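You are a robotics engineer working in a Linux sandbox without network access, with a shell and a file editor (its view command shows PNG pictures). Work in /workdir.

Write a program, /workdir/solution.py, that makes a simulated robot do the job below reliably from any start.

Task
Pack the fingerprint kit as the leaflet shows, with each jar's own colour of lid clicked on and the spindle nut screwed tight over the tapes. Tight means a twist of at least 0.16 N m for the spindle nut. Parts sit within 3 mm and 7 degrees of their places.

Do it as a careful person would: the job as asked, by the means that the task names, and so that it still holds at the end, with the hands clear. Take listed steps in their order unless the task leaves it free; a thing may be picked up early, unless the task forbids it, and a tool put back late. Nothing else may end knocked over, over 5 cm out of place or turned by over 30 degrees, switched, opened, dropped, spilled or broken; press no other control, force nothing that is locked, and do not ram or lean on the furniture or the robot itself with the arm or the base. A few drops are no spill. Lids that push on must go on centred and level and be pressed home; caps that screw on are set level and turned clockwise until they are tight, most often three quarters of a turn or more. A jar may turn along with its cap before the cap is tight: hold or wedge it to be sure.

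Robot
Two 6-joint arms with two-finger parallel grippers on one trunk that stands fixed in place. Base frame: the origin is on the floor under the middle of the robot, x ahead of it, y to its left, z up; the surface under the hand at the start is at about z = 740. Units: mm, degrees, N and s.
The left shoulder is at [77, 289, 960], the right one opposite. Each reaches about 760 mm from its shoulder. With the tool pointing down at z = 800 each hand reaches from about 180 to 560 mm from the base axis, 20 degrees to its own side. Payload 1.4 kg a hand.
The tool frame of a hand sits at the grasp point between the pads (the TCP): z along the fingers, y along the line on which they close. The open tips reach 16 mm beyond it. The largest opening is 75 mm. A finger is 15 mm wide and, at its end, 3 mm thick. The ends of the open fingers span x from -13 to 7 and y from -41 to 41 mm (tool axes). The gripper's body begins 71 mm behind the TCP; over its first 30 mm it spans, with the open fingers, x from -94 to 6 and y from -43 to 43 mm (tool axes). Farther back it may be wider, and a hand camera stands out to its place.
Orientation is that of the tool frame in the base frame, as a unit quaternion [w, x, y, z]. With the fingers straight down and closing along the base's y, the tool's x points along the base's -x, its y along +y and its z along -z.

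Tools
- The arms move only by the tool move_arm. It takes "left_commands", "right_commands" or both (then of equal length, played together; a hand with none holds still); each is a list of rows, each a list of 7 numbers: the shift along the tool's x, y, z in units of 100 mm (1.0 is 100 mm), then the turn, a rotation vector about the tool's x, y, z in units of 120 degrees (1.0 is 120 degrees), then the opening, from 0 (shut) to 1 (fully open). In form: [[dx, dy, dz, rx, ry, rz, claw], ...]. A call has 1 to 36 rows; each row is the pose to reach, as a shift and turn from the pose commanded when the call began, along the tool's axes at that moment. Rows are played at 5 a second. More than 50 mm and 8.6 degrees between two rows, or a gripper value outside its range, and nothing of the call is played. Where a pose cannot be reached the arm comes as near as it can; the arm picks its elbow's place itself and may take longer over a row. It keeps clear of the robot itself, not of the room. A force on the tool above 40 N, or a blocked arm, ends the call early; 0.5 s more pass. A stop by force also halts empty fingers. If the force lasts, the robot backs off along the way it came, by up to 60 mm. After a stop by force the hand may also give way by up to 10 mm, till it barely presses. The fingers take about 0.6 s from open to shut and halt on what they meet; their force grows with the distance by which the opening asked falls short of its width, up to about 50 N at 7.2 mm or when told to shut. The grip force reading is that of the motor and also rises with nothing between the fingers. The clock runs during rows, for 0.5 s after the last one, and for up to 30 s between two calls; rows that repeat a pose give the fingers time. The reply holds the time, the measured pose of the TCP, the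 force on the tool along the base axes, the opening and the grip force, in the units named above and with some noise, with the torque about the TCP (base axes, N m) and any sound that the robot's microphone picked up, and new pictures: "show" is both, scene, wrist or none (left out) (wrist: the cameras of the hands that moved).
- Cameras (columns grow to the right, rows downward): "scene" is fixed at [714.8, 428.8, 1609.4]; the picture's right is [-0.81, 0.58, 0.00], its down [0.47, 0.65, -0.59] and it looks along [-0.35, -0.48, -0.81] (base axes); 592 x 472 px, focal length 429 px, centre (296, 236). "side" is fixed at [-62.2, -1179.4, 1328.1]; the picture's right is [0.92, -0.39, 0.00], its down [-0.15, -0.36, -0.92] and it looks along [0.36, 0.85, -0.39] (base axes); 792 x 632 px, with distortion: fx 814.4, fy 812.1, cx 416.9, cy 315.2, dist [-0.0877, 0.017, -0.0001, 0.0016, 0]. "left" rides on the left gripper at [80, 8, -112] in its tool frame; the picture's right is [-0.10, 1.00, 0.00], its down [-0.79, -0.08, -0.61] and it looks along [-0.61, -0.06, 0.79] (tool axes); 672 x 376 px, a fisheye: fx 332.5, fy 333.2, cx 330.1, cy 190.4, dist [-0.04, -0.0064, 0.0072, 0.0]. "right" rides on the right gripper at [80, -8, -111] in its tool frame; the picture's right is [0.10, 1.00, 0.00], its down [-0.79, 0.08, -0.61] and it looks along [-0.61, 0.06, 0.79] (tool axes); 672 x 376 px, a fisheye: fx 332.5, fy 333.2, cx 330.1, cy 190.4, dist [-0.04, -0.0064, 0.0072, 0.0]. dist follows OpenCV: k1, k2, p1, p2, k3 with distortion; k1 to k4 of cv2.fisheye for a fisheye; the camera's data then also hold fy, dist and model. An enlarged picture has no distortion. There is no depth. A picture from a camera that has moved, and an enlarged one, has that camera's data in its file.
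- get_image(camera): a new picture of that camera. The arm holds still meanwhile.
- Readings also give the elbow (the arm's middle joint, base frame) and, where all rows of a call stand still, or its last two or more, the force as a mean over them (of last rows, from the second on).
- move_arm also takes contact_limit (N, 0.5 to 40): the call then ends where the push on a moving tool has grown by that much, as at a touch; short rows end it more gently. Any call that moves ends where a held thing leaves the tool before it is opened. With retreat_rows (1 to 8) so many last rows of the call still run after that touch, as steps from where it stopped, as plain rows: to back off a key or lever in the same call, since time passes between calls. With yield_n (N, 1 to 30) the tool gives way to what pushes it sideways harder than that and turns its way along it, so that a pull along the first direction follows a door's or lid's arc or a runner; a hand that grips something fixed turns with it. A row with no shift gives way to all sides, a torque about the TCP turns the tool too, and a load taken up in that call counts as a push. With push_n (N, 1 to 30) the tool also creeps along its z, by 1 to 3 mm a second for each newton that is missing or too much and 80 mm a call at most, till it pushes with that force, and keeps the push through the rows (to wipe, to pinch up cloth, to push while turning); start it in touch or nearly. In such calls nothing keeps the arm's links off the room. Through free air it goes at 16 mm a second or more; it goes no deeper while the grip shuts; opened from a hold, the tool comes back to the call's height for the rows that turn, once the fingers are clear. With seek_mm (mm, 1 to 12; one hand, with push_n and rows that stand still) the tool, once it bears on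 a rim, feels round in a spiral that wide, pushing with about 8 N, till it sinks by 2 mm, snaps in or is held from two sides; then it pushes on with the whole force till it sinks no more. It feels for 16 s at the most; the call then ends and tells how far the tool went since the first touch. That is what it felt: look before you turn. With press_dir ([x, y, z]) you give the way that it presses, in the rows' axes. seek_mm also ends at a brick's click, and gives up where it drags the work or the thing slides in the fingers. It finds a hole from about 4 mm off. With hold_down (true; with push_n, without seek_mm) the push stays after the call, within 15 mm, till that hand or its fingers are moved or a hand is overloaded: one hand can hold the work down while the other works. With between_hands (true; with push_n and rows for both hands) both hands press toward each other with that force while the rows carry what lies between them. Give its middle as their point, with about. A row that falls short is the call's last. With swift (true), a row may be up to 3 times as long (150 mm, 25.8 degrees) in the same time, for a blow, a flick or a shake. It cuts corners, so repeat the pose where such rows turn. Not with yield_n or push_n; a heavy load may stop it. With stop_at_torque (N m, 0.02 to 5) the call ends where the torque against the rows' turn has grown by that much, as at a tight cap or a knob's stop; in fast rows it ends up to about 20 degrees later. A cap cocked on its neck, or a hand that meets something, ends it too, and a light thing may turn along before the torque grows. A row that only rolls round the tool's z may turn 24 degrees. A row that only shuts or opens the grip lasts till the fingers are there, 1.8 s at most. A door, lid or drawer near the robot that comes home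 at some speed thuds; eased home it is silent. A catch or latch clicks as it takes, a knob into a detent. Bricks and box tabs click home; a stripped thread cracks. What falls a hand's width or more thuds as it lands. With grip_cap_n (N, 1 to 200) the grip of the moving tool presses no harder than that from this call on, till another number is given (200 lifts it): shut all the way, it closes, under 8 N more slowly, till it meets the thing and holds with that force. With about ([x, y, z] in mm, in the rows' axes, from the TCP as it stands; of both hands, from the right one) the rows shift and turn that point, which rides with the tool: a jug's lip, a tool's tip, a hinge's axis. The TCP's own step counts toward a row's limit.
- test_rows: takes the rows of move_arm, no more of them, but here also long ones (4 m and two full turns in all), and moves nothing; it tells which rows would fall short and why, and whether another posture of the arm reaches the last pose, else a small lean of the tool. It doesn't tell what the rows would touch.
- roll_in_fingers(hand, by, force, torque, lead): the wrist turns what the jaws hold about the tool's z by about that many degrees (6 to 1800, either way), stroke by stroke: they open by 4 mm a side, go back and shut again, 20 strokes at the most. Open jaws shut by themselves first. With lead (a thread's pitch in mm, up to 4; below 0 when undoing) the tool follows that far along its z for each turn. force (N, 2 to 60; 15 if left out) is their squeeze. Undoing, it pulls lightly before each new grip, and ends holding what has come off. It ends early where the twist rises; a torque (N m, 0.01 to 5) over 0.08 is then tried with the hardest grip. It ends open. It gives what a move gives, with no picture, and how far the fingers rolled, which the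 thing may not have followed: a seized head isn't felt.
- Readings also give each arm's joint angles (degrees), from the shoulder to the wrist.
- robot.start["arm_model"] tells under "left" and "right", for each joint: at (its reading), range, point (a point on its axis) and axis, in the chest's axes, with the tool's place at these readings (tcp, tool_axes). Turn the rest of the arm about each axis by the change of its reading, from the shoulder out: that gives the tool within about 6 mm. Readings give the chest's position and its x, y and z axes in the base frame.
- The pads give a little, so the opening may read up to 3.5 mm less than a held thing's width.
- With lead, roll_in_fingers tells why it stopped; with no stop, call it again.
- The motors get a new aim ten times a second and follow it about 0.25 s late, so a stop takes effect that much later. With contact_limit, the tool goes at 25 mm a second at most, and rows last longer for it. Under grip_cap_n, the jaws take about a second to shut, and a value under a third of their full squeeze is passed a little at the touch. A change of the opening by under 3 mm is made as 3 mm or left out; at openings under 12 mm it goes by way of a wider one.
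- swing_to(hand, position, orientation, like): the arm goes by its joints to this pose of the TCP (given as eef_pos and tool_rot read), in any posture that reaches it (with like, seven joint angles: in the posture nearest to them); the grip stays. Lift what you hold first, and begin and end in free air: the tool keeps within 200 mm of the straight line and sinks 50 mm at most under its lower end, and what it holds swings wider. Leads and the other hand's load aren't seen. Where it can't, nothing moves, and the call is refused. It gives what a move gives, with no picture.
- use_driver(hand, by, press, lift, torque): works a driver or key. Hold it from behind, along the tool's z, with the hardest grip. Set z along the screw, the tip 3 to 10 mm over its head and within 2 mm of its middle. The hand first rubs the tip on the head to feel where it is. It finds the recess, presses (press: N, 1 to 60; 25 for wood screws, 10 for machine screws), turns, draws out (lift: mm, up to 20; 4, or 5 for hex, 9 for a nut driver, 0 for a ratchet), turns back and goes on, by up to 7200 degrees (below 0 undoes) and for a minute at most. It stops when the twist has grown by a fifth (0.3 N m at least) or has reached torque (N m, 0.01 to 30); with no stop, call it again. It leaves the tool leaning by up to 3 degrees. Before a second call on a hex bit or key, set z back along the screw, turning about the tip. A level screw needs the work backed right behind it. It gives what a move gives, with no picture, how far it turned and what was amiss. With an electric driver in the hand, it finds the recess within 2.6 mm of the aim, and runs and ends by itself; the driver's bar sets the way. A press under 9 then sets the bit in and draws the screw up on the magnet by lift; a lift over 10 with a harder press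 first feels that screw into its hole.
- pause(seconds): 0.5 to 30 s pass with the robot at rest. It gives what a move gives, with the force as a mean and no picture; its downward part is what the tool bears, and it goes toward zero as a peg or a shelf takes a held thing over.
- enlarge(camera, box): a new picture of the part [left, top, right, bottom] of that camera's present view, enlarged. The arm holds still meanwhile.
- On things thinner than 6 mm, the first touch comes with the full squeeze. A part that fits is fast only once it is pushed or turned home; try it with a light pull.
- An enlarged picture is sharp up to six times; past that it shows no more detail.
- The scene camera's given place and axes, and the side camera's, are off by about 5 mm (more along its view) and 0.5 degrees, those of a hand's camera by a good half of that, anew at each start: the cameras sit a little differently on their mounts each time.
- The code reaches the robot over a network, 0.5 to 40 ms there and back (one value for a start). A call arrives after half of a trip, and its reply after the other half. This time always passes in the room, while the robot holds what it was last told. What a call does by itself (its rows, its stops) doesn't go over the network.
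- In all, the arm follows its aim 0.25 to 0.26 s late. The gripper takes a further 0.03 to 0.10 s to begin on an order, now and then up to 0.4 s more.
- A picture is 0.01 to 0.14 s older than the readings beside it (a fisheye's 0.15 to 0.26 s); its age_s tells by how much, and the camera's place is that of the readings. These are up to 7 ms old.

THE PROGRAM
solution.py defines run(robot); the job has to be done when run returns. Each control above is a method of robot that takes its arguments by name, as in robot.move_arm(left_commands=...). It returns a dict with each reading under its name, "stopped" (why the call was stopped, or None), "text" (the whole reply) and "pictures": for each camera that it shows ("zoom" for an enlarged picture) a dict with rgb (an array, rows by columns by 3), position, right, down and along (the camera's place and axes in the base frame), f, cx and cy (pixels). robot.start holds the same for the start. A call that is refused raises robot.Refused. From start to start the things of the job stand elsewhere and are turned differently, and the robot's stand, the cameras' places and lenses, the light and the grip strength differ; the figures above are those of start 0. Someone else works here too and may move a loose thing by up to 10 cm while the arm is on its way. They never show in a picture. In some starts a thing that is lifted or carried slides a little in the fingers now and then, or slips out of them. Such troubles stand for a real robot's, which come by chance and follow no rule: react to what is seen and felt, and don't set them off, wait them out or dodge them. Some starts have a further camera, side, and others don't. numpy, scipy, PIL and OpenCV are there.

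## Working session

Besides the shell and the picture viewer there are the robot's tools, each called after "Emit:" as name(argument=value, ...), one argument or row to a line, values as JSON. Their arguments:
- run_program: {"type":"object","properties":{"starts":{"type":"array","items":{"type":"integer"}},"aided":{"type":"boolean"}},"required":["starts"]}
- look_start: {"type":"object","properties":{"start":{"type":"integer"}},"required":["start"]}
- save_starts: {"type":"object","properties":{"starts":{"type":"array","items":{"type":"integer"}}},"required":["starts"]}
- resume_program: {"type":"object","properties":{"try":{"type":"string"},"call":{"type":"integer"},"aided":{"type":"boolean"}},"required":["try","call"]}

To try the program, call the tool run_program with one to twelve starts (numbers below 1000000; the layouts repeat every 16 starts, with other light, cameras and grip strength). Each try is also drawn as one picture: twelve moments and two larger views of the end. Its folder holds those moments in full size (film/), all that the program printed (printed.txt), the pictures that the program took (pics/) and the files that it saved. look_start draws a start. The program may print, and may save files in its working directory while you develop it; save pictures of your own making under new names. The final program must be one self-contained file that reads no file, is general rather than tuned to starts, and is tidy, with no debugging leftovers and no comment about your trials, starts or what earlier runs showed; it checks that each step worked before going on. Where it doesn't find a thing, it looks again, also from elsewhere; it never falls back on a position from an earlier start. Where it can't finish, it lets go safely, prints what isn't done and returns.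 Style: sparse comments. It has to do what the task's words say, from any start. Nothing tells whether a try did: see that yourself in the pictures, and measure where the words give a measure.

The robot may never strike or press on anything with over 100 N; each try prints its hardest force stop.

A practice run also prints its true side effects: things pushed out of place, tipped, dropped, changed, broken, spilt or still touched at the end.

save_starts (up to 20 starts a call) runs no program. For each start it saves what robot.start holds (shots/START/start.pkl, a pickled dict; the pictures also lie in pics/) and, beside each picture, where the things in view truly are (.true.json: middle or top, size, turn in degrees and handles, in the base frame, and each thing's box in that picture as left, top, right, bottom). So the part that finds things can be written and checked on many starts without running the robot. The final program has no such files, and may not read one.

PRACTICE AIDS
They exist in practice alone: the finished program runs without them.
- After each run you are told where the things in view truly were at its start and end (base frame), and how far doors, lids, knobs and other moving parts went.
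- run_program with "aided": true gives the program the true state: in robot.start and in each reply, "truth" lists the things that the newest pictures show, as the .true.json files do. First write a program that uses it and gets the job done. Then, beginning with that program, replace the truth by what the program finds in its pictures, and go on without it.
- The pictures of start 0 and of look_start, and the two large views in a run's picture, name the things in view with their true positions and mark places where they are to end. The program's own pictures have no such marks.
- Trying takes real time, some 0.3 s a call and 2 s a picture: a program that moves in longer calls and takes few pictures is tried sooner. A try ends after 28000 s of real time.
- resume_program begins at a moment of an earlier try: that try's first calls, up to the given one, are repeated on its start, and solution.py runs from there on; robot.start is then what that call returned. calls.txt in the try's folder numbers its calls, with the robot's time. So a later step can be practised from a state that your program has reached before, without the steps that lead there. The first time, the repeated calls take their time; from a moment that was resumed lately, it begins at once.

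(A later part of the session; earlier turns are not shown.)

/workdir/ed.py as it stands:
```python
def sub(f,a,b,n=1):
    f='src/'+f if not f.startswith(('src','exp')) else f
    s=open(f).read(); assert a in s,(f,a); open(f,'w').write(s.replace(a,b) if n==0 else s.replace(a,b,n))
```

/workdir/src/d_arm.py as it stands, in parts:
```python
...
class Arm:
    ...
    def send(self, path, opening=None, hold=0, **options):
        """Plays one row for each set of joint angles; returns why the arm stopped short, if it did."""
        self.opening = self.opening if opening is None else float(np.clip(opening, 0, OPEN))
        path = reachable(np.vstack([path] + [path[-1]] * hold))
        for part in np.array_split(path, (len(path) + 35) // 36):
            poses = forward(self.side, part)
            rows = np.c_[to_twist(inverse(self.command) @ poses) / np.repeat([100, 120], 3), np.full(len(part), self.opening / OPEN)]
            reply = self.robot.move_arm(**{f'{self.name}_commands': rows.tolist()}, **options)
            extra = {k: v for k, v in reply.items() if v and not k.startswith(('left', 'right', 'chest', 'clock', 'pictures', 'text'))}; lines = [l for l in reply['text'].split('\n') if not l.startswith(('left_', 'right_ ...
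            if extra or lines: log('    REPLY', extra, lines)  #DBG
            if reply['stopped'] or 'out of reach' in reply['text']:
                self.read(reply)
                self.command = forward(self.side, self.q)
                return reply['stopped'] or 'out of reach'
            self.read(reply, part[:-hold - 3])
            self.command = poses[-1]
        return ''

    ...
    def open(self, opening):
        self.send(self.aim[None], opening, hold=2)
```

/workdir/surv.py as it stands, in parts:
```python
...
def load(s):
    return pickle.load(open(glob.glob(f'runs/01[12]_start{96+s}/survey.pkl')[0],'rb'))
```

```bash
cd /workdir && cat src/h_job.py
```

```text
from g_plan import *
#MAIN


# ---------------------------------------------------------------- the job

CREEP = np.array([0.18, 0.07, 0.18, 0.05, 0.3, 0.05])
SLIDES = {way: (np.r_[way * Z, 0, 0, 0], [0.5, 0.2, 1.5, 0.2, 1, 0.2]) for way in range(-16, 13, 4)}
SLIPS = [doubt for way, doubt in SLIDES.items() if way <= 0] + [(0, 10 * CREEP)]
KNOCKS = [*SLIDES.values(), (0, 10 * CREEP), (0, 25 * CREEP)]
SEATED = [0.7, 0.7, 1.5, 1.0, 1.0, 1.0]
PECKS = np.vstack([np.zeros((2, 3)), 1.6 * circle(5), 3.2 * circle(6)])
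TIGHT = 0.24


def centred(T, part):
    """A part's pose in the tool's frame, once the fingers have squared it up between them."""
    up = unit(T[:3, 2] * [1, 0, 1])
    side = unit(T[:3, 1] - up * (up @ T[:3, 1])) if part.is_round else max(Y, -Y, np.cross(up, Y), np.cross(Y, up), key=lambda v: v @ T[:3, 1])
    return pose(T[:3, 3] * [1, 0, 1], np.c_[np.cross(side, up), side, up])


class Packer(Planner):
    unsure = True  # whether the table has to be looked over before the next step
    way, setbacks = None, 0  # the plan for the part in hand, and how often it was tried

    def reach_for(self, part, plan):
        """Brings the open fingers around a part, looking twice on the way down."""
        arm = plan.arm
        target = lambda height: raised(part.pose @ plan.grasp, height)
        for other in self.arms:
            if other is not arm:
                self.park(other)
        lift = hover_height(part, plan.grip)
        self.travel(arm, target(lift), min(OPEN, plan.grip.width + SPARE))
        for height, tolerance in ((lift - 20, np.inf), (0, 1.5)):
            fit = self.look(arm, part, [(0, [5, 5, 0, 0, 0, 0 if part.is_round else 5])])[part]
            if not part.done and self.misses(arm, part, fit):
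                part.deny('it is not where it was seen')
            arm.lower(target(height), PAD, tolerance)

    def grips(self, plan, force):
        plan.arm.squeeze(force)
        log('  gripped', plan.arm.width)  #DBG
        return abs(plan.arm.width - plan.grip.width) < 5

    def take(self, part, plan):
        arm, before = plan.arm, (self.belief.mean.copy(), self.belief.cov.copy())
        try:
            self.reach_for(part, plan)
            log('  off', to_twist(inverse(part.pose @ plan.grasp) @ arm.pose))  #DBG
            if not self.grips(plan, part.kind.squeeze):
                part.deny('the fingers did not close on it')
        except Failure:
            self.belief.mean, self.belief.cov = before  # the looks may have fitted the wrong edges
            raise
        part.origin = part.pose
        part.put(arm.pose @ centred(inverse(arm.pose) @ part.pose, part), [1, 0.4, 0.7, 0.7, 0.7, 0.7], arm)
        arm.load = part
        arm.rise(30)
        self.check_load(arm, KNOCKS)
        log('  in hand', to_twist(plan.grasp @ part.local(self.belief.mean)), arm.width)  #DBG

    def check_load(self, arm, doubts=SLIPS):
        """Measures how the part sits in the fingers."""
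        part = arm.load
        if arm.width < 6:
            raise Failure('it has slipped out of the fingers')
        self.belief.loosen(part.block, CREEP)
        return self.look(arm, part, doubts)

    def holding(self, arm, T):
        """The tool pose that puts the held part at this pose."""
        return T @ inverse(arm.load.local(self.belief.mean))

    def foot(self, arm):
        return arm.load.local(self.belief.mean)[:3, 3]

    def seat(self, part):
        return self.caddy.pose @ part.seat

    def offset(self, part):
        return (inverse(self.seat(part)) @ part.pose)[:3, 3]

    def bring(self, arm, seat, entry):
        """Carries the held part to over a seat; returns the tool's pose by the part's height over that seat."""
        part = arm.load
        turns = spin(Z, np.arange(0, 360, 6.0 if part.is_round else 180))
        for spare in (1, 4, 8):
            costs = self.rate(arm, self.holding(arm, raised(seat() @ turns, spare)), arm.width + SPARE, entry + 25, self.obstacles(arm, part))
            if np.isfinite(costs.min()):
                break
        else:
            raise Failure('its place is out of reach')
        turn = turns[costs.argmin()]
        target = lambda height: self.holding(arm, raised(seat() @ turn, height))
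        log('  bring', spare, costs.min(), heading_of(target(0)), arm.solve(target(0)))  #DBG
        self.travel(arm, target(entry + 26 + 12 * (part.kind.shape is TAPE)))
        return target

    def release(self, plan, parent):
        arm, part = plan.arm, plan.arm.load
        resting = part.pose
        arm.open(arm.width + SPARE)
        arm.load = None
        part.put(resting, SEATED, parent)
        arm.rise(hover_height(part, plan.grip))
        return self.look(arm, part, [(0, [2, 2, 8, 3, 3, 0])])[part]

    def set_down(self, plan):
        arm, part = plan.arm, plan.arm.load
        entry = DEPTH if plan.site[2, 3] > TABLE + 3 else 0
        target = self.bring(arm, lambda: plan.site, entry)
        for height in (entry + 10, -1):
            self.check_load(arm)
            arm.slide(target(height), self.foot(arm), step=6)
        self.release(plan, None)
        rest = plan.site @ spin(Z, yaw_of(inverse(plan.site) @ part.pose))
        part.stand(pose([*part.pose[:2, 3], rest[2, 3]], rest[:3, :3]), 1.5)

    def align(self, arm, doubts):
        """Looks at the held part over the caddy, with the fixed cameras too where the hand's own leaves doubt."""
        part = arm.load
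        seen = [self.check_load(arm, doubts)]
        if not seen[0][part].good: log('  NOT SEEN in hand')  #DBG
        spread = np.diag(self.belief.predict(lambda x: inverse(self.caddy.locate(x)) @ part.locate(x))[1])
        log('  align', self.offset(part), lean_of(part.pose), '+-', np.sqrt(spread), 'force', arm.force)  #DBG
        if len(self.truth): log('  truth', [(t['name'], t['centre'], t['tilt']) for t in self.truth if 'caddy' in t['name'] or norm(np.array(t['centre'])[:2] - part.pose[:2, 3]) < 15], 'believed', locus(part.pose, part.shape.spheres[:, 2].max() / 2 * Z), self.caddy.pose[:3, 3])  #DBG
        if spread[:2].sum() > 0.25 or not (seen[0][part].good and seen[0][self.caddy].good):
            seen += self.watch(part, [] if seen[0][part].good else doubts)
            log('  watched', self.offset(part), lean_of(part.pose))  #DBG
        fits = [fits[self.caddy] for fits in seen]
        if any(fit.amiss for fit in fits) and not any(fit.size >= 20 and fit.share > 0.58 for fit in fits):
            raise Failure('the caddy is not where it was seen')

    def sinks(self, arm):
        """Lets the held part creep into its seat; returns whether it went in. A push on the bottom would swivel it in the fingers."""
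        part, entry = arm.load, arm.load.kind.entry
        floor, rows = entry - 4 if part.kind in (LIDS, NUTS) else 2.5, 7
        for force, ceiling in ((4, entry - 2), (4, entry - 4), (4, entry - 4), (7, 10)):
            before = self.offset(part)[2]
            arm.creep(rows, force)
            log('  crept', rows, before, self.offset(part), 'force', arm.force[2])  #DBG
            if part.kind is NUTS and self.offset(part)[2] > floor:
                arm.creep(4, 8, seek_mm=4)
                log('  sought', self.offset(part))  #DBG
            *aside, height = self.offset(part)
            if height > ceiling or norm(aside) > (4 if height > entry - 8 else 8) or arm.width < 6:
                return False
            if height < floor:
                break
            rows = int((height - floor + 1.5) / np.clip((before - height) / rows, 1.4, 3.2)) + 1
        return True

    def enter(self, arm, target):
        """Lowers the held part into its seat, trying all around where it lands on the rim."""
        entry, doubts = arm.load.kind.entry, SLIPS
        for aside in pose(PECKS):
            for height, tolerance in ((entry + 13, np.inf), (entry + 3, 1.2)):
                self.align(arm, doubts)
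                arm.lower(aside @ target(height), self.foot(arm), tolerance)
            inside = self.sinks(arm)
            arm.sync()
            if inside:
                return
            log('  RIM')  #DBG
            arm.slide(target(entry + 24))
            doubts = KNOCKS
        raise Failure('it does not go in')

    def press(self, arm):
        lid, rest = arm.load, arm.aim
        arm.heard = ''
        for force in (14, 22, 29, 35):
            arm.bear(-force * Z, point=self.foot(arm), rows=3, hold=2)
            log('  press', force, self.offset(lid), lean_of(lid.pose), arm.force, arm.torque)  #DBG
            if 'snap' in arm.heard:
                break
        arm.send(np.linspace(arm.aim, rest, 4)[1:], hold=2)
        if 'snap' not in arm.heard:
            self.check_load(arm, KNOCKS)
            if self.offset(lid)[2] > 1.2:
                raise Failure('it did not click')

    def start_thread(self, arm, target):
        seat = self.seat(arm.load)
        poses = seat @ spin(-Z, np.arange(0, 91, 5.0)) @ inverse(seat) @ target(self.offset(arm.load)[2] - 1)
        usable = np.isfinite(self.rate(arm, poses, arm.width + SPARE, 30, self.obstacles(arm, arm.load))).cumprod().sum()
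        log('  first stroke', 5 * usable - 5)  #DBG
        if usable > 1:
            arm.twist(poses[:usable], TIGHT)

    def insert(self, plan):
        arm, part = plan.arm, plan.arm.load
        target = self.bring(arm, lambda: self.seat(part), part.kind.entry)
        self.enter(arm, target)
        if part.kind is LIDS:
            self.press(arm)
        elif part.kind is NUTS:
            self.start_thread(arm, target)
        part.done = part.kind in (LIDS, NUTS)
        fit = self.release(plan, self.caddy)
        log('  seated', fit.good, fit.amiss, self.offset(part), lean_of(part.pose), 'caddy', self.caddy.pose[:3, 3])  #DBG
        if not part.done:
            if fit.amiss and self.misses(arm, part, fit):
                part.deny('it did not stay in its place')
            if norm(self.offset(part)) > 8 or lean_of(part.pose) > 8:
                raise Failure('it does not sit right')
            part.put(self.seat(part) @ spin(Z, yaw_of(inverse(self.seat(part)) @ part.pose)), SEATED, self.caddy)
            part.done = True

    def tighten(self, nut):
        """Turns the nut clockwise, stroke by stroke, till it is down and its torque stops the hand twice."""
        plan, sweep = self.plan_strokes(nut)
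        arm, stops = plan.arm, 0
        self.reach_for(nut, plan)
        grasp = spin(Z, yaw_of(inverse(self.seat(nut)) @ nut.pose)) @ plan.grasp
        tool = lambda angles: raised(self.seat(nut), self.offset(nut)[2] - 0.5) @ spin(-Z, angles) @ grasp
        for _ in range(int(3000 / sweep) + 4):
            low = self.offset(nut)[2] < 1
            if not self.grips(plan, 50 if low else 20):
                raise Failure('the fingers did not close on it')
            stopped = arm.twist(tool(np.linspace(0, sweep, int(sweep / (2.5 if low else 7)) + 2)[1:]), TIGHT)
            log('  stroke', self.offset(nut), 'head', heading_of(arm.pose), 'T', arm.torque, 'w', arm.width, arm.heard)  #DBG
            stops = stops + 1 if stopped else 0
            arm.open(plan.grip.width + SPARE)
            if stops >= (2 if low else 4):
                break
            turned = sweep / 2 + wrap(heading_of(tool(sweep / 2)) - heading_of(arm.pose))
            arm.follow(arm.solve(tool(np.linspace(turned, 0, 12)[1:])), hold=1)
            self.belief.loosen(nut.block, [0, 0, 0.4, 0, 0, 0])
            if self.look(arm, nut, [(0, [2, 2, 3, 3, 3, 0])])[self.caddy].amiss:
                raise Failure('the caddy is not where it was seen')
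        arm.rise(hover_height(nut, plan.grip))
        if not (low and stops >= 2):
            raise Failure('it does not screw down tight')
        return True

    @property
    def carrier(self):
        return next((arm for arm in self.arms if arm.load), None)

    def withdraw(self, arm):
        arm.sync()
        if arm.load:
            arm.squeeze(arm.load.kind.squeeze)
            if arm.width < 6:
                arm.load.lose()
                arm.load = None
        if arm.pose[2, 3] < 925:
            if not arm.load:
                arm.open(max(arm.opening, arm.width + SPARE))
            arm.rise(60)

    def take_stock(self):
        for arm in self.arms:
            self.withdraw(arm)
        if self.carrier:
            self.check_caddy(self.fixed_shots() + [(self.carrier, self.snap(self.carrier))])
        else:
            self.survey()
        self.unsure = False

    def attempt(self, step, part, tries):
        """Repeats a step till it says that it is done, and takes stock after each failure."""
        for arm in self.arms:
            arm.snags.clear()
        for _ in range(tries):
            try:
                if self.unsure:
                    self.take_stock()
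                self.venture = None
                if step(part):
                    return True
            except (Failure, ValueError, self.robot.Refused) as failure:
                log('FAILURE', part.name, failure, __import__('traceback').format_exc() if isinstance(failure, ValueError) else '')  #DBG
                self.dump()  #DBG
                print(f'{part.name}: {failure}')
                self.unsure = True
                if self.venture:
                    self.venture[0].snags.append(self.venture[1])
        return False

    def put_back(self, part):
        if self.carrier:
            sites = [part.origin, *self.free_sites(part)]
            self.set_down(self.way._replace(site=sites[np.clip(self.setbacks - 3, 0, len(sites) - 1)]))
        return True

    def pack(self, part):
        """Moves a part to its seat or to a site on the way; after two failures with it in hand, it is put back."""
        if not part.known:
            raise Failure('it is not to be seen')
        if not (part.done or self.carrier):
            self.way, self.setbacks = self.plan(part), 0
            self.take(part, self.way)
        if self.carrier:
            self.setbacks += 1
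            if self.setbacks > 2:
                self.put_back(part)
            elif self.way.site is not None:
                self.set_down(self.way)
            else:
                self.insert(self.way)
        return part.done

    def work(self):
        """Packs all parts in order; returns what is left undone."""
        undone = []
        for part in self.parts.values():
            log('=====', part.name, time.process_time()); self.dump() if self.caddy.known else 0  #DBG
            if self.carrier or part.support in undone or not self.attempt(self.pack, part, 8):
                undone.append(part.name)
                self.attempt(self.put_back, part, 3)
            elif part.kind is NUTS and not self.attempt(self.tighten, part, 3):
                undone.append(f'{part.name} (not tight)')
        return undone


def run(robot):
    packer = Packer(robot)
    undone = packer.work()
    for arm in packer.arms:
        try:
            packer.withdraw(arm)
            if not arm.load:
                packer.park(arm)
        except (Failure, ValueError, robot.Refused) as failure:
            print(f'{arm.name} hand: {failure}')
    print('Not done: ' + ', '.join(undone) if undone else 'The kit is packed.')
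```

```bash
cd /workdir && python3 - <<'E'
from ed import sub
sub('src/d_arm.py', "'clock', 'pictures', 'text'))}", "'clock', 'pictures', 'text', 'truth'))}")
E
cat pt.sh; cat st.py; cat mm.py; cat mz.py; cat offl.py; cat t37.py; cat ed.py; ls runs | tail -15
```

```text
#!/bin/bash
# pt.sh run_start 'part' [-v] : the log of one part
f=runs/$1/log.txt
if [ "$3" = -v ]; then
awk -v p="===== $2" -v n="$2" 'index($0,"=====")==1{on=index($0,p)==1} on && (substr($0,1,6)!="      " || index($0,n) || index($0," caddy "))' $f | grep -v "joints allow\|REPLY {.stops so\|^direct" | cut -c1-140
else awk -v p="===== $2" 'index($0,"=====")==1{on=index($0,p)==1} on' $f | grep -v "joints allow\|^      \|REPLY {'stops so\|^direct\|^   shot\|^found\|travel" | cut -c1-150; fi
import sys,re,glob
# st.py run : one line per part and start
for d in sorted(glob.glob('runs/%s_start*'%sys.argv[1]),key=lambda s:int(s.split('start')[1])):
    if len(sys.argv)>2 and d.split('start')[1] not in sys.argv[2:]: continue
    print('##',d[5:]);cur=None;out=[]
    for l in open(d+'/log.txt'):
        if l.startswith('====='):
            cur=[' '.join(l.split()[1:-1])];out.append(cur)
        elif cur is None: continue
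        elif l.startswith('plan'):
            m=re.search(r'([\d.]+) (left|right) Grip\(width=([\d.]+).*pitch (-?\d+)',l);cur.append('%s%s/%.0f%s%s'%(m[2][0].upper(),m[4],float(m[1]),'e' if m[3]=='56' else '','' if 'site None' in l else '>'))
        elif l.startswith('  RIM'): cur.append('RIM')
        elif 'NOT SEEN' in l: cur.append('ns')
        elif 'since the first touch' in l: cur.append('seek')
        elif l.startswith('FAILURE'): cur.append('F(%s)'%l.split(cur[0])[1].strip()[:24])
        elif l.startswith('strokes'): cur.append('strokes '+' '.join(l.split()[i] for i in (2,4,-1)))
        elif 'snap' in l and 'REPLY' in l: cur.append('snap')
        elif 'REPLY' in l and 'stopped' not in l and 'heard' not in l: pass
        elif 'REPLY' in l: cur.append('<%s>'%re.sub(r'stopped in row \d+ \(\w+ hand\): ','',l.split("': '")[1])[:26] if "': '" in l else '<?>')
    for c in out:
        r=[]
        for x in c[1:]:
            if r and r[-1][0]==x: r[-1][1]+=1
            else: r.append([x,1])
        s=' '.join(x+('*%d'%n if n>1 else '') for x,n in r)
        if len(r)>1+('lid' in c[0]) or '-a' in sys.argv: print('  ',c[0]+':',s[:330])
import cv2,numpy as np,sys
# mm.py run cols start:shot ... : montage over several starts
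run,cols=sys.argv[1],int(sys.argv[2]);ims=[]
for a in sys.argv[3:]:
    r,n=a.split(':');im=cv2.imread('runs/%s_start%s/s%03d.jpg'%(run,r,int(n)))
    if im is None: continue
    if im.shape[1]==1008: im=im[:470,180:830]
    else: im=cv2.resize(im,None,fx=470/im.shape[0],fy=470/im.shape[0],interpolation=cv2.INTER_AREA);im=np.pad(im,((0,0),(0,max(0,650-im.shape[1])),(0,0)))[:470,:650]
    im=im.copy();cv2.putText(im,a,(5,20),0,0.7,(0,255,255),2);ims.append(im)
while len(ims)%cols: ims.append(0*ims[0])
cv2.imwrite('v/m.png',np.vstack([np.hstack(ims[i:i+cols]) for i in range(0,len(ims),cols)]))
import cv2,numpy as np,sys
# mz.py run cols x0,y0,x1,y1,scale start:shot ...
run,cols=sys.argv[1],int(sys.argv[2]);x0,y0,x1,y1,k=map(float,sys.argv[3].split(','));ims=[]
for a in sys.argv[4:]:
    r,n=a.split(':');im=cv2.imread('runs/%s_start%s/s%03d.jpg'%(run,r,int(n)))
    if im is None: continue
    im=cv2.resize(im[int(y0):int(y1),int(x0):int(x1)],None,fx=k,fy=k,interpolation=cv2.INTER_CUBIC);cv2.putText(im,a,(5,20),0,0.7,(0,255,255),2);ims.append(im)
while len(ims)%cols: ims.append(0*ims[0])
cv2.imwrite('v/m.png',np.vstack([np.hstack(ims[i:i+cols]) for i in range(0,len(ims),cols)]))
import sys; sys.path.insert(0,'/workdir/src')
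from h_job import *
import a_geom, e_world, d_arm, f_survey, g_plan, h_job, json, glob
from PIL import Image
def plog(*a): print(*['%.2f' % v if isinstance(v, (float, np.floating)) else v for v in a])
def verbose(on=True):
    for m in (a_geom, e_world, d_arm, f_survey, g_plan, h_job): m.log = plog if on else (lambda *a: 0)
class R:
    class Refused(Exception): pass
    def __init__(s, n): s.start = pickle.load(open(f'/workdir/shots/{n}/start.pkl', 'rb'))
def load_pic(f):
    d = json.load(open(f[:-4] + '.json')); d['rgb'] = np.array(Image.open(f).convert('RGB')); return Picture(d)
def pics(run): return sorted(glob.glob(f'/workdir/runs/{run}/pics/*.png'))
def world(run, dump, cls=None):
    r = R(0); side = any('side' in f for f in pics(run))
    if not side: r.start['pictures'].pop('side')
    w = (cls or Packer)(r); w.args = w.restore(f'/workdir/runs/{run}/{dump}')
    World.save = lambda s, source, picture: cv2.imwrite('/workdir/v/o.png', picture.drawn) if hasattr(picture, 'drawn') else 0
    verbose(); return w
from offl import *
L=pickle.load(open('v/inhand.pkl','rb'))
run,h=sys.argv[1],'h%03d.pkl'%int(sys.argv[2])
_,_,f,name,k=next(x for x in L if x[:2]==(run,h))
w=world(run,h);arm=next(a for a in w.arms if a.name==w.args[0]);part=w.parts[name];pic=load_pic(f);b=w.belief;m,c=b.mean.copy(),b.cov.copy()
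blinds=w.robot_solids(arm)
for shift,sigma in [(0,np.zeros(6))]+KNOCKS+[(0,[3,.2,3,.2,6,.2])]:
    b.mean,b.cov=m.copy(),c.copy();b.mean[part.block]+=shift;b.loosen(part.block,sigma)
    fit,_=w.fit(arm,pic,part,blinds)
w.draw(pic,fit);cv2.imwrite('v/o.png',pic.drawn)
def sub(f,a,b,n=1):
    f='src/'+f if not f.startswith(('src','exp')) else f
    s=open(f).read(); assert a in s,(f,a); open(f,'w').write(s.replace(a,b) if n==0 else s.replace(a,b,n))
049_start147
049_start148
049_start149
049_start150
049_start151
050_start120
050_start121
050_start139
050_start141
050_start142
050_start144
050_start145
050_start149
050_start150
050_start151
```

```bash
cd /workdir && python3 st.py 050
```

```text
## 050_start120
   red jar: L-10/8 <the held thing left the to> F(the arm was stopped on i) L-10/8
   spindle nut: R-5/4 strokes right -0.00 192.00 <the torque grew by the amo>*2
   inner brush: L25/3 RIM
## 050_start121
   red jar: L-5/7 <the held thing left the to> F(it has slipped out of th) L-0/7
   spindle nut: R25/6 strokes right -0.00 192.00 <the torque grew by the amo>*2
## 050_start139
   red jar: L-5/8 <the held thing left the to> F(it has slipped out of th) L-5/8
   white cards: R25/6e RIM*2
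   spindle nut: R-25/8 strokes left -0.00 192.00 F(row 1 steps farther than) strokes left -15.00 180.00 F(row 1 steps farther than) strokes left 20.00 168.00 F(the fingers did not clos)
## 050_start141
   white lid: L10/9 RIM*3 snap
   ink box: R10/5e RIM
   spindle nut: L42/31 ns*2 seek RIM seek F(row 1 steps farther than) F(the hand does not get to) F(its place is out of reac) R30/7 F(it is not where it was s) R30/8 F(it is not where it was s) R30/8 F(it is not where it was s) R30/9 F(it is not where it was s)
   outer brush: L30/10 F(it did not stay in its p) L32/14 F(it is not where it was s) L32/15
   inner brush: L-30/10 F(the way there is blocked)*2 L32/12 F(it is not where it was s) L30/13 F(it is not where it was s) L30/13 F(it is not where it was s) L30/18 F(it is not where it was s) L33/19 F(it is not where it was s)
## 050_start142
   white cards: R-5/1e <the held thing left the to> F(it has slipped out of th) R-5/3e
   spindle nut: R-5/4 strokes right -0.00 192.00 <the torque grew by the amo>*2
   torch: R30/5 RIM
## 050_start144
   black lid: L-0/9 <the held thing left the to> F(the arm was stopped on i) L-5/10 RIM*13 F(it does not go in) RIM*13 F(it does not go in) L-0/10 RIM*13 F(it does not go in) RIM*13 F(it does not go in) L5/11 RIM*13 F(it does not go in)
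   spindle nut: L25/6 strokes right 41.25 120.00 <the torque grew by the amo>*2
## 050_start145
   white lid: L20/10 RIM snap
   black cards: R30/14 RIM
   spindle nut: R10/4 strokes right -0.00 192.00 <the torque grew by the amo>*2
## 050_start149
   black lid: L51/21 RIM snap
   white lid: R32/13 RIM*4 snap
   black cards: R-0/24e> L31/14
   ink box: R-5/23e> L30/13
   spindle nut: R51/14 strokes left 20.00 144.00 <the torque grew by the amo>*2
   inner brush: L42/14 F(it is not where it was s) L41/15 F(it is not where it was s) L41/16 F(it is not where it was s) L41/16 RIM
## 050_start150
   black lid: L-30/12 RIM F(the arm was stopped on i) RIM snap F(row 1 steps farther than) F(its place is out of reac)*9
## 050_start151
   white lid: L30/12 RIM snap
   red lid: L36/14 F(it is not where it was s) L25/13 snap
   ink box: R20/4e RIM
   upper tape: R-5/3 <the held thing left the to> F(the arm was stopped on i) R-0/9
   spindle nut: R-0/4 strokes right -0.00 192.00 <the torque grew by the amo>*2
```

```bash
cd /workdir && sed -i 's/grep -v "joints allow\\|REPLY {.stops so/grep -v "REPLY {.truth\\|joints allow\\|REPLY {.stops so/; s/grep -v "joints allow\\|^      /grep -v "REPLY {.truth\\|joints allow\\|^      /' pt.sh && ./pt.sh 050_start141 'spindle nut' -v | head -120
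```

```text
===== spindle nut 89.95
plan spindle nut 30.91 left Grip(width=36, tips=9, heading=None) pitch 42.50 heading -12.00 site None q [18.55 80.45 30.37 27.74 94.29  4.05
  travel right [ 202.61 -410.9  1055.19] via 0.00 869.49 800.00 room 1.74
  travel left [682.13 102.81 803.71] via 0.00 853.71 800.00 room 1.32
      left caddy NO share 0.69 n 22 of 27 sur 2.15 [-1.67  1.52  0.83  0.17 -0.07  0.28]
      left spindle nut ok share 0.85 n 55 of 65 sur 4.57 [ 2.83  3.26 -0.64 -0.04 -0.14  0.39]
    DOUBT spindle nut left share 0.85 0.89 merit 15.88 23.14 [ 3.77  3.01 -1.34  0.03  0.15  0.05]
   shot 109 t 598.00
    lower [ 0.18  0.39 -1.8 ] dq [-0.77  2.49 -0.76 -2.06  0.    0.  ] err [ 0.01 -0.49  0.74 -0.38 -0.05  0.03]
      left caddy NO share 0.87 n 33 of 39 sur 0.99 [ 0.56  0.23  0.34  0.06 -0.04 -0.02]
      left spindle nut ok share 0.97 n 63 of 65 sur 4.77 [-1.49 -1.28 -1.51  0.07  0.18 -0.39]
    DOUBT spindle nut left share 0.97 0.98 merit 21.08 26.64 [-1.77 -1.23 -1.37  0.05  0.15  0.  ]
   shot 110 t 600.00
    lower [-0.4  -0.02  0.92] dq [ 0.47  0.93  2.5  -3.31  0.    0.  ] err [-0.02  0.51 -0.88  0.54 -0.04 -0.05]
  off [-0.32 -0.07 -0.94  0.18 -0.11 -0.08]
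  gripped 34.70
      left caddy NO share 0.77 n 23 of 24 sur 3.98 [ 1.31  1.16  2.09  0.32 -0.18 -0.  ]
      left spindle nut NO share 0.26 n 15 of 60 sur 3.53 [ 0.98 -0.95  1.39 -0.65  1.64  0.08]
    DOUBT spindle nut left share 0.26 0.92 merit -9.07 22.05 [ 4.64 -0.95  4.93  0.25 -0.71  0.  ]
   shot 111 t 605.70
  in hand [ 1.08 -0.19  2.18  0.42  0.1   0.12] 34.70
  bring 1 4.12 -37.49 [36.36 54.83 62.5  21.05 88.64 -1.36]
  travel left [543.59 -61.94 884.59] via 0.00 847.26 540.00 room 1.03
      left caddy NO share 0.90 n 45 of 50 sur 0.41 [ 0.08  0.02  0.21  0.01 -0.02  0.  ]
      left spindle nut NO share 0.13 n 7 of 54 sur 1.55 [ 0.16 -0.07  0.23  0.02 -0.05  0.  ]
   shot 112 t 611.70
  NOT SEEN in hand
  align [-0.86 -1.52 36.99] 0.12 +- [0.52 0.48 0.68 0.21 0.36 1.44] force [-9.4  6.2 -1. ]
  truth [('kit caddy', [529.0, 61.0, 788.0], 0), ('lifting tape roll', [553.0, -69.0, 810.0], 0), ('lifting tape roll', [553.0, -69.0, 786.0
      scene caddy ok share 0.88 n 92 of 104 sur 0.98 [-0.04  0.03 -0.11 -0.    0.01 -0.  ]
      scene spindle nut NO share 0.38 n 6 of 15 sur 5.81 [ 2.89 -0.78  1.83 -0.22 -0.88  0.  ]
   shot 113 t 611.70
      side caddy ok share 0.93 n 160 of 171 sur 0.95 [ 0.02 -0.02  0.03  0.    0.   -0.  ]
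      side spindle nut NO share 0.26 n 9 of 36 sur 2.04 [ 0.78  0.05 -0.48 -0.05 -0.2   0.03]
   shot 114 t 611.70
  watched [-0.66 -1.52 37.25] 0.10
    lower [-0.6  -0.27  0.86] dq [ 0.    1.03  1.   -2.12  0.    0.  ] err [-0.03  0.13 -0.03 -0.12  0.01 -0.03]
      left caddy NO share 0.87 n 47 of 54 sur 1.03 [ 0.13  0.27  0.04  0.04 -0.06  0.03]
      left spindle nut NO share 0.13 n 7 of 54 sur 3.37 [ 0.31 -0.1   0.8   0.03 -0.    0.  ]
   shot 115 t 614.40
  NOT SEEN in hand
  align [ 0.34 -0.8  25.49] 0.10 +- [0.43 0.18 0.31 0.22 0.45 1.44] force [0.  0.3 2.1]
  truth [('kit caddy', [529.0, 61.0, 788.0], 0), ('lifting tape roll', [553.0, -69.0, 810.0], 0), ('lifting tape roll', [553.0, -69.0, 786.0
      scene caddy ok share 0.87 n 77 of 89 sur 0.37 [ 0.01  0.01  0.    0.   -0.   -0.  ]
      scene spindle nut NO share 0.53 n 8 of 14 sur 2.92 [ 1.17 -0.24  0.05 -0.13 -0.41  0.01]
   shot 116 t 614.40
      side caddy ok share 0.97 n 133 of 137 sur 0.77 [ 0.03 -0.01  0.03 -0.   -0.   -0.  ]
      side spindle nut NO share 0.22 n 8 of 36 sur 0.22 [ 0.04  0.01  0.03 -0.02 -0.01  0.  ]
   shot 117 t 614.40
  watched [ 0.33 -0.79 25.48] 0.10
    lower [-0.26  0.28  0.53] dq [-0.36  0.65  1.26 -1.97  0.    0.  ] err [ 0.03 -0.01  0.22 -0.36  0.04  0.04]
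  crept 7 15.53 [ 1.55  3.02 13.53] force 5.50
    REPLY {'stopped': 'stopped in row 4 (left hand): it sank and bears again, or is held from two sides; the commanded pose is now the measu
  sought [ 8.09 15.18  4.58]
  RIM
      left caddy NO share 0.94 n 49 of 51 sur 0.41 [ 0.08  0.16  0.19  0.04  0.   -0.02]
      left spindle nut NO share 0.44 n 23 of 52 sur 5.21 [ 0.49  0.01  1.48  0.04  0.44 -0.01]
    DOUBT spindle nut left share 0.44 0.55 merit -7.46 3.55 [-5.49  0.9   4.91 -2.04  4.18 -0.03]
   shot 118 t 625.70
  align [-2.17 -6.92 40.08] 4.83 +- [0.49 0.17 0.18 0.27 0.31 1.9 ] force [-1.6  0.  -2.7]
  truth [('kit caddy', [529.0, 61.0, 788.0], 0), ('lifting tape roll', [553.0, -69.0, 810.0], 0), ('lifting tape roll', [553.0, -69.0, 786.0
      scene caddy ok share 0.86 n 89 of 103 sur 0.50 [ 0.    0.01 -0.01 -0.    0.   -0.  ]
   shot 119 t 625.70
      side caddy ok share 0.90 n 157 of 175 sur 0.51 [ 0.01 -0.01  0.02 -0.   -0.    0.  ]
      side spindle nut NO share 0.07 n 2 of 27 sur 0.90 [ 0.44 -0.11 -0.13  0.   -0.16 -0.  ]
   shot 120 t 625.70
  watched [-2.17 -6.92 40.09] 4.83
    lower [-0.19  0.23 -0.48] dq [  0.62  -1.09   7.89 -10.97   2.06  -1.77] err [-0.07  0.1  -0.36  0.29 -0.25  0.07]
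      left caddy NO share 0.80 n 41 of 51 sur 1.19 [ 0.01  0.23  0.38  0.03 -0.06  0.05]
      left spindle nut ok share 0.52 n 27 of 52 sur 0.42 [ 0.06 -0.05 -0.01 -0.06  0.03  0.  ]
   shot 121 t 628.60
  align [-0.18 -0.61 24.11] 0.08 +- [0.39 0.14 0.14 0.2  0.26 1.9 ] force [ 8.8 -6.4 -0.5]
  truth [('kit caddy', [529.0, 61.0, 788.0], 0), ('lifting tape roll', [553.0, -69.0, 810.0], 0), ('lifting tape roll', [553.0, -69.0, 786.0
      scene caddy NO share 0.85 n 57 of 67 sur 0.46 [ 0.02 -0.01  0.03 -0.   -0.   -0.  ]
   shot 122 t 628.60
      side caddy ok share 0.97 n 119 of 123 sur 0.68 [ 0.04 -0.    0.05 -0.   -0.   -0.  ]
      side spindle nut NO share 0.17 n 5 of 29 sur 1.09 [ 0.38 -0.08 -0.08 -0.02 -0.15  0.  ]
   shot 123 t 628.60
  watched [-0.17 -0.6  24.1 ] 0.07
    lower [-0.31  0.12  1.26] dq [-0.03  0.92  0.75 -1.55  0.    0.  ] err [ 0.06  0.42 -0.68  0.56 -0.01  0.01]
  crept 7 16.26 [ 0.39  0.94 10.27] force 4.50
    REPLY {'the left tool went since the first touch': [-4.0, 1.9, -4.3], 'truth': [{'name': 'kit caddy', 'centre': [529.0, 61.0, 788.0], 's
  sought [-0.18 -2.87 -0.12]
  first stroke 45
FAILURE spindle nut row 1 steps farther than a row can; nothing moved 
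      scene caddy ok share 0.65 n 120 of 184 sur 0.17 [ 0.01 -0.    0.01 -0.    0.    0.  ]
    DOUBT caddy scene share 0.65 0.69 merit 16.59 16.68 [ 0.54 -0.08  0.    0.    0.    0.06]
   shot 124 t 656.20
      side caddy ok share 0.87 n 186 of 214 sur 0.55 [-0.08  0.03  0.   -0.    0.    0.03]
   shot 125 t 656.20
  bring 1 8.48 -67.51 [ 31.81  57.99  58.81  23.07  66.33 -28.46]
  travel left [548.6  -63.68 879.42] via 0.00 879.42 540.00 room 1.17
      left caddy NO share 0.84 n 42 of 50 sur 0.97 [ 0.09 -0.21 -0.47 -0.07 -0.03  0.02]
      left spindle nut NO share 0.23 n 12 of 52 sur 1.79 [ 0.17 -0.06 -0.35  0.01 -0.21 -0.01]
    DOUBT spindle nut left share 0.23 0.51 merit -6.06 -1.99 [  4.22  -0.67  -0.18  -2.12 -10.96  -0.25]
   shot 126 t 662.00
  align [-1.59  3.66 36.  ] 10.88 +- [0.34 0.14 0.19 0.34 0.39 1.9 ] force [-10.3   6.8  -0.9]
  truth [('kit caddy', [529.0, 61.0, 788.0], 0), ('lifting tape roll', [553.0, -69.0, 810.0], 0), ('lifting tape roll', [553.0, -69.0, 786.0
      scene caddy ok share 0.87 n 120 of 144 sur 3.05 [-0.38  0.02 -0.01 -0.    0.   -0.02]
      scene spindle nut NO share 0.52 n 14 of 24 sur 3.05 [ 0.91 -0.29 -0.53  0.1  -0.02  0.09]
   shot 127 t 662.00
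      side caddy ok share 0.94 n 174 of 186 sur 1.33 [ 0.02 -0.04  0.01  0.   -0.   -0.  ]
      side spindle nut NO share 0.46 n 19 of 39 sur 4.22 [ 1.35 -0.33 -0.72  0.09 -0.23  0.15]
   shot 128 t 662.00
  watched [-1.6   3.68 36.01] 10.84
    lower [-0.35  1.74 -2.65] dq [  2.5   17.36 -37.14  29.5    6.01  -2.54] err [ 0.07 -0.03 -0.35 -0.05 -0.19  0.05]
      left caddy NO share 0.70 n 35 of 38 sur 1.87 [-3.74  1.27 -0.47 -0.04  0.04  0.44]
      left spindle nut ok share 0.51 n 24 of 47 sur 0.25 [ 0.07 -0.01 -0.06  0.   -0.03  0.01]
   shot 129 t 665.10
  align [ 0.45 -4.2  24.59] 0.52 +- [0.28 0.12 0.17 0.28 0.32 1.89] force [-3.8  2.5  1.9]
  truth [('kit caddy', [529.0, 61.0, 788.0], 0), ('lifting tape roll', [553.0, -69.0, 810.0], 0), ('lifting tape roll', [553.0, -69.0, 786.0
      scene caddy ok share 0.88 n 107 of 121 sur 0.79 [ 0.01  0.01 -0.   -0.   -0.   -0.01]
   shot 130 t 665.10
      side caddy ok share 0.99 n 138 of 139 sur 0.62 [ 0.01 -0.01  0.01 -0.   -0.   -0.  ]
      side spindle nut NO share 0.38 n 12 of 32 sur 1.41 [ 0.35 -0.02 -0.16  0.07 -0.14  0.11]
   shot 131 t 665.10
  watched [ 0.43 -4.19 24.6 ] 0.51
    lower [ 3.27 -1.48  4.94] dq [-0.52 -0.15  2.68 -3.21  0.    0.  ] err [ 0.07 -0.72  2.18 -0.84  0.09  0.17]
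    lower [ 4.19 -3.9  -0.65] dq [-0.17  0.9  -0.29 -0.28  0.    0.  ] err [-0.04  0.45 -1.72  2.6   0.26  0.01]
    lower [ 4.84 -2.7   4.05] dq [ 0.39 -0.18  1.57 -1.05  0.    0.  ] err [ 0.02 -2.14  4.9  -2.05 -0.04  0.05]
```

```bash
cd /workdir && python3 mz.py 050 3 300,100,750,450,1.4 141:110 141:111 141:112 141:115 141:118 141:121 && ls runs/050_start141 | head -30 && ls runs/050_start141/pics | wc -l
```

```text
calls.txt
d040.pkl
d046.pkl
d052.pkl
d058.pkl
d070.pkl
d076.pkl
d082.pkl
d088.pkl
d096.pkl
d102.pkl
d108.pkl
d123.pkl
d131.pkl
d132.pkl
d137.pkl
d167.pkl
d197.pkl
d227.pkl
d256.pkl
d262.pkl
d268.pkl
d274.pkl
d304.pkl
d343.pkl
d346.pkl
d347.pkl
d352.pkl
d382.pkl
d412.pkl
902
```

View /workdir/v/m.png

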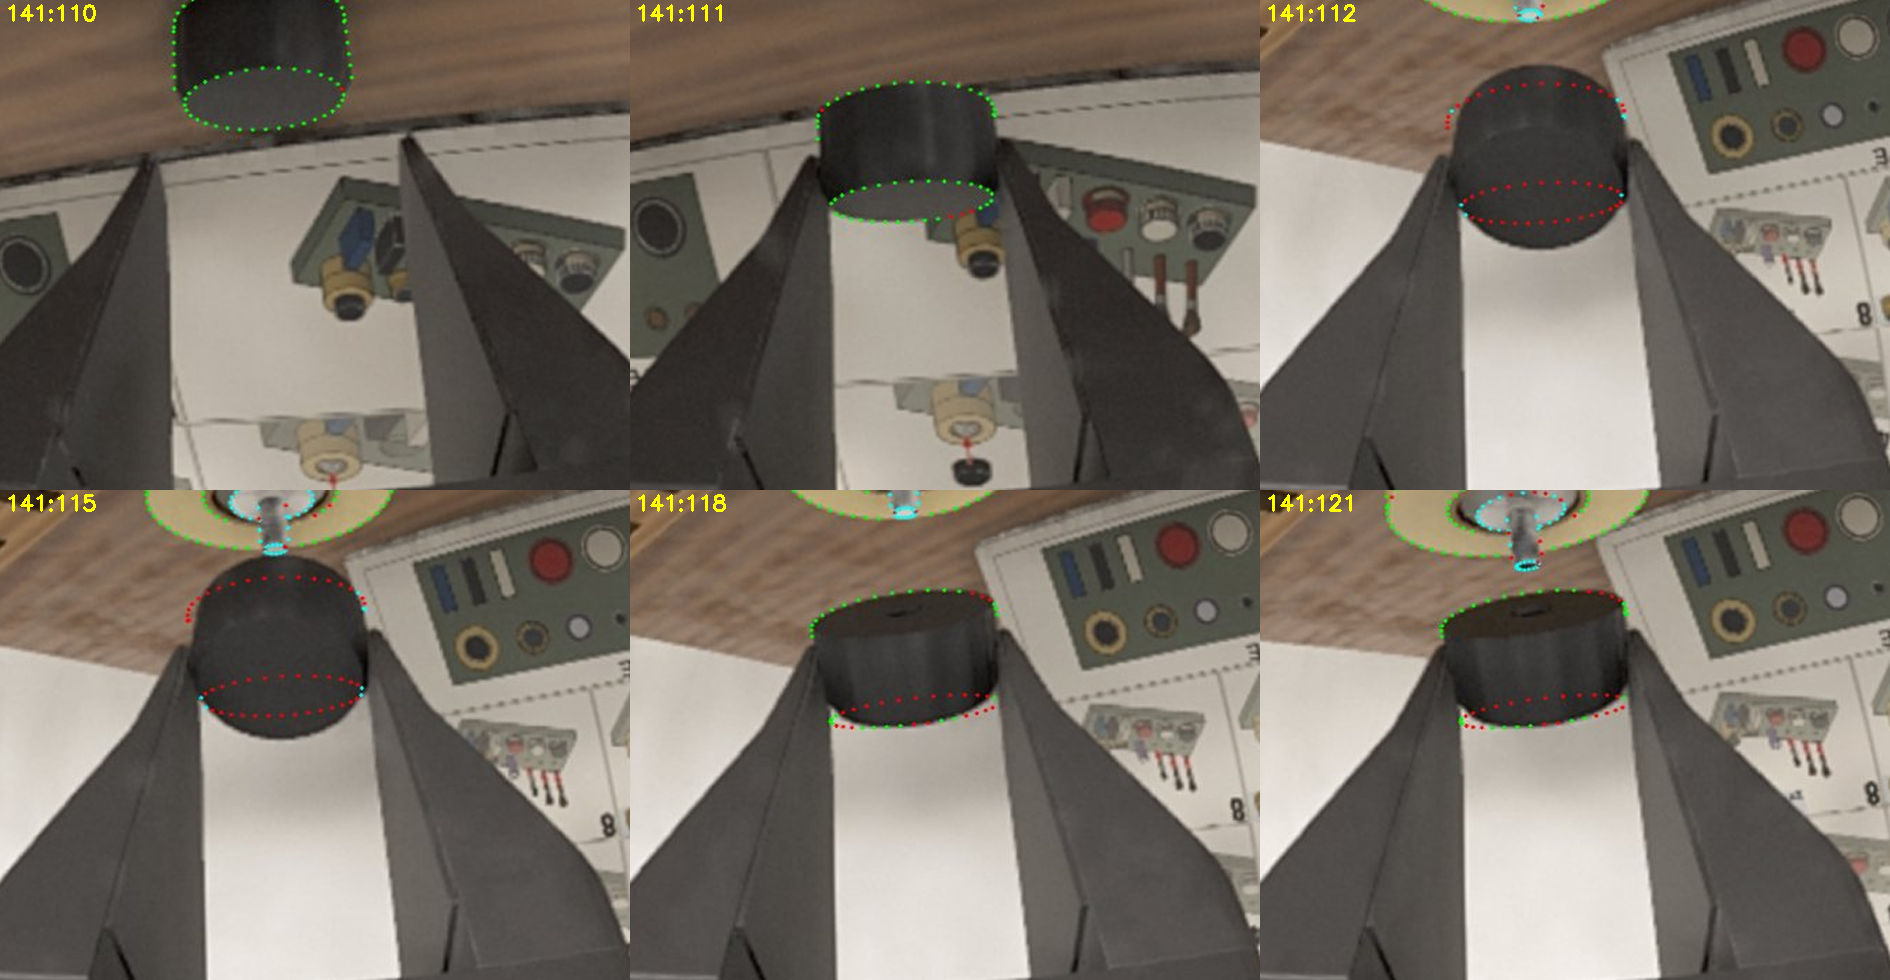

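```bash
cd /workdir && grep -h -A1 "^  align" runs/050_start149/log.txt | head -12 | cut -c1-330; python3 - <<'E'
import pickle,glob
d=pickle.load(open('runs/050_start149/h043.pkl','rb')) if glob.glob('runs/050_start149/h043.pkl') else pickle.load(open(sorted(glob.glob('runs/050_start149/h*.pkl'))[0],'rb'))
for t in d['world']['truth']: print(t)
E
cat inhand.py
```

```text
  align [-2.01  0.57 49.14] 1.58 +- [0.19 0.3  0.09 0.21 0.18 0.87] force [-3.6 -0.5  1.8]
  truth [('kit caddy', [553.0, 1.0, 788.0], 0), ('powder jar', [593.0, -125.0, 824.0], 1)] believed [ 592.03 -124.08  824.23] [553.98   3.52 774.08]
--
  align [-1.12  0.86 33.02] 0.25 +- [0.16 0.24 0.08 0.18 0.14 0.87] force [-4.1 -1.6  1.8]
  truth [('kit caddy', [553.0, 1.0, 788.0], 0), ('powder jar', [593.0, -124.0, 808.0], 3)] believed [ 592.32 -122.75  808.11] [553.97   3.54 774.08]
--
  align [ 1.87  2.2  44.88] 0.33 +- [0.18 0.19 0.09 0.17 0.16 0.72] force [-10.7   6.9   0.2]
  truth [('kit caddy', [553.0, 1.0, 788.0], 0), ('powder jar', [590.0, -57.0, 820.0], 0)] believed [591.36 -54.76 819.96] [553.82   3.62 774.08]
--
  align [ 0.61  1.03 33.82] 0.28 +- [0.16 0.16 0.07 0.15 0.14 0.72] force [-9.2  6.3  0.1]
  truth [('kit caddy', [553.0, 1.0, 788.0], 0), ('powder jar', [592.0, -58.0, 809.0], 0)] believed [592.53 -56.02 808.9 ] [553.85   3.61 774.08]
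--
{'name': 'kit caddy', 'centre': [553.0, 1.0, 788.0], 'size': [340.0, 160.0, 96.0], 'yaw': 90.0, 'tilt': 0, 'foot_top_z': [740.0, 836.0]}
{'name': 'powder jar', 'centre': [592.0, -124.0, 775.0], 'size': [42.0, 42.0, 46.0], 'yaw': -47.0, 'tilt': 0, 'foot_top_z': [752.0, 798.0]}
{'name': 'powder jar', 'centre': [335.0, 464.0, 793.0], 'size': [42.0, 42.0, 46.0], 'yaw': 40.0, 'tilt': 0, 'foot_top_z': [770.0, 816.0]}
{'name': 'powder jar', 'centre': [699.0, 342.0, 763.0], 'size': [42.0, 42.0, 46.0], 'yaw': 39.0, 'tilt': 0, 'foot_top_z': [740.0, 786.0]}
{'name': 'powder brush', 'centre': [507.0, 330.0, 813.0], 'size': [24.0, 24.0, 134.0], 'yaw': -121.0, 'tilt': 0, 'foot_top_z': [746.0, 880.0]}
{'name': 'powder brush', 'centre': [453.0, 242.0, 813.0], 'size': [24.0, 24.0, 134.0], 'yaw': -121.0, 'tilt': 0, 'foot_top_z': [746.0, 880.0]}
{'name': 'magnetic wand', 'centre': [480.0, 286.0, 797.0], 'size': [16.0, 16.0, 102.0], 'yaw': -121.0, 'tilt': 0, 'foot_top_z': [746.0, 848.0]}
{'name': 'card pack', 'centre': [523.0, -340.0, 781.0], 'size': [16.0, 56.0, 66.0], 'yaw': -83.0, 'tilt': 0, 'foot_top_z': [748.0, 814.0]}
{'name': 'card pack', 'centre': [529.0, -387.0, 781.0], 'size': [16.0, 56.0, 66.0], 'yaw': -83.0, 'tilt': 0, 'foot_top_z': [748.0, 814.0]}
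{'name': 'ink box', 'centre': [517.0, -292.0, 781.0], 'size': [16.0, 56.0, 66.0], 'yaw': -83.0, 'tilt': 0, 'foot_top_z': [748.0, 814.0]}
{'name': 'ultraviolet torch', 'centre': [598.0, -213.0, 783.0], 'size': [29.0, 29.0, 86.0], 'yaw': 41.0, 'tilt': 0, 'foot_top_z': [740.0, 826.0]}
{'name': 'brass loupe', 'centre': [388.0, -370.0, 762.0], 'size': [38.0, 38.0, 44.0], 'yaw': -27.0, 'tilt': 0, 'foot_top_z': [740.0, 784.0]}
{'name': 'lifting tape roll', 'centre': [351.0, -44.0, 752.0], 'size': [54.0, 54.0, 24.0], 'yaw': -6.0, 'tilt': 0, 'foot_top_z': [740.0, 764.0]}
{'name': 'lifting tape roll', 'centre': [417.0, -258.0, 752.0], 'size': [54.0, 54.0, 24.0], 'yaw': 94.0, 'tilt': 0, 'foot_top_z': [740.0, 764.0]}
{'name': 'jar lid', 'centre': [610.0, 356.0, 747.0], 'size': [44.0, 44.0, 15.0], 'yaw': -153.0, 'tilt': 0, 'foot_top_z': [740.0, 755.0]}
{'name': 'jar lid', 'centre': [308.0, 236.0, 747.0], 'size': [44.0, 44.0, 15.0], 'yaw': 135.0, 'tilt': 0, 'foot_top_z': [740.0, 755.0]}
from offl import *
# collects the in-hand looks: (run, dump, picture file, part, index of the look since the grasp)
def collect(pattern):
    out=[]
    for d in sorted(glob.glob('runs/'+pattern)):
        run=d[5:];P={}
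        for f in pics(run):
            j=json.load(open(f[:-4]+'.json'));P[f]=np.array(j['position'])
        files=list(P);pos=np.array(list(P.values()));last=None;k=0
        for h in sorted(glob.glob(d+'/h*.pkl')):
            D=pickle.load(open(h,'rb'));src,name,nominal=D['args']
            if src not in SIDES: continue
            k=k+1 if name==last else 0;last=name
            out.append((run,os.path.basename(h),files[norm(pos-nominal[:3,3],axis=1).argmin()],name,k))
    return out
if __name__=='__main__':
    L=collect('04[013]_*');pickle.dump(L,open('v/inhand.pkl','wb'));print(len(L))
```

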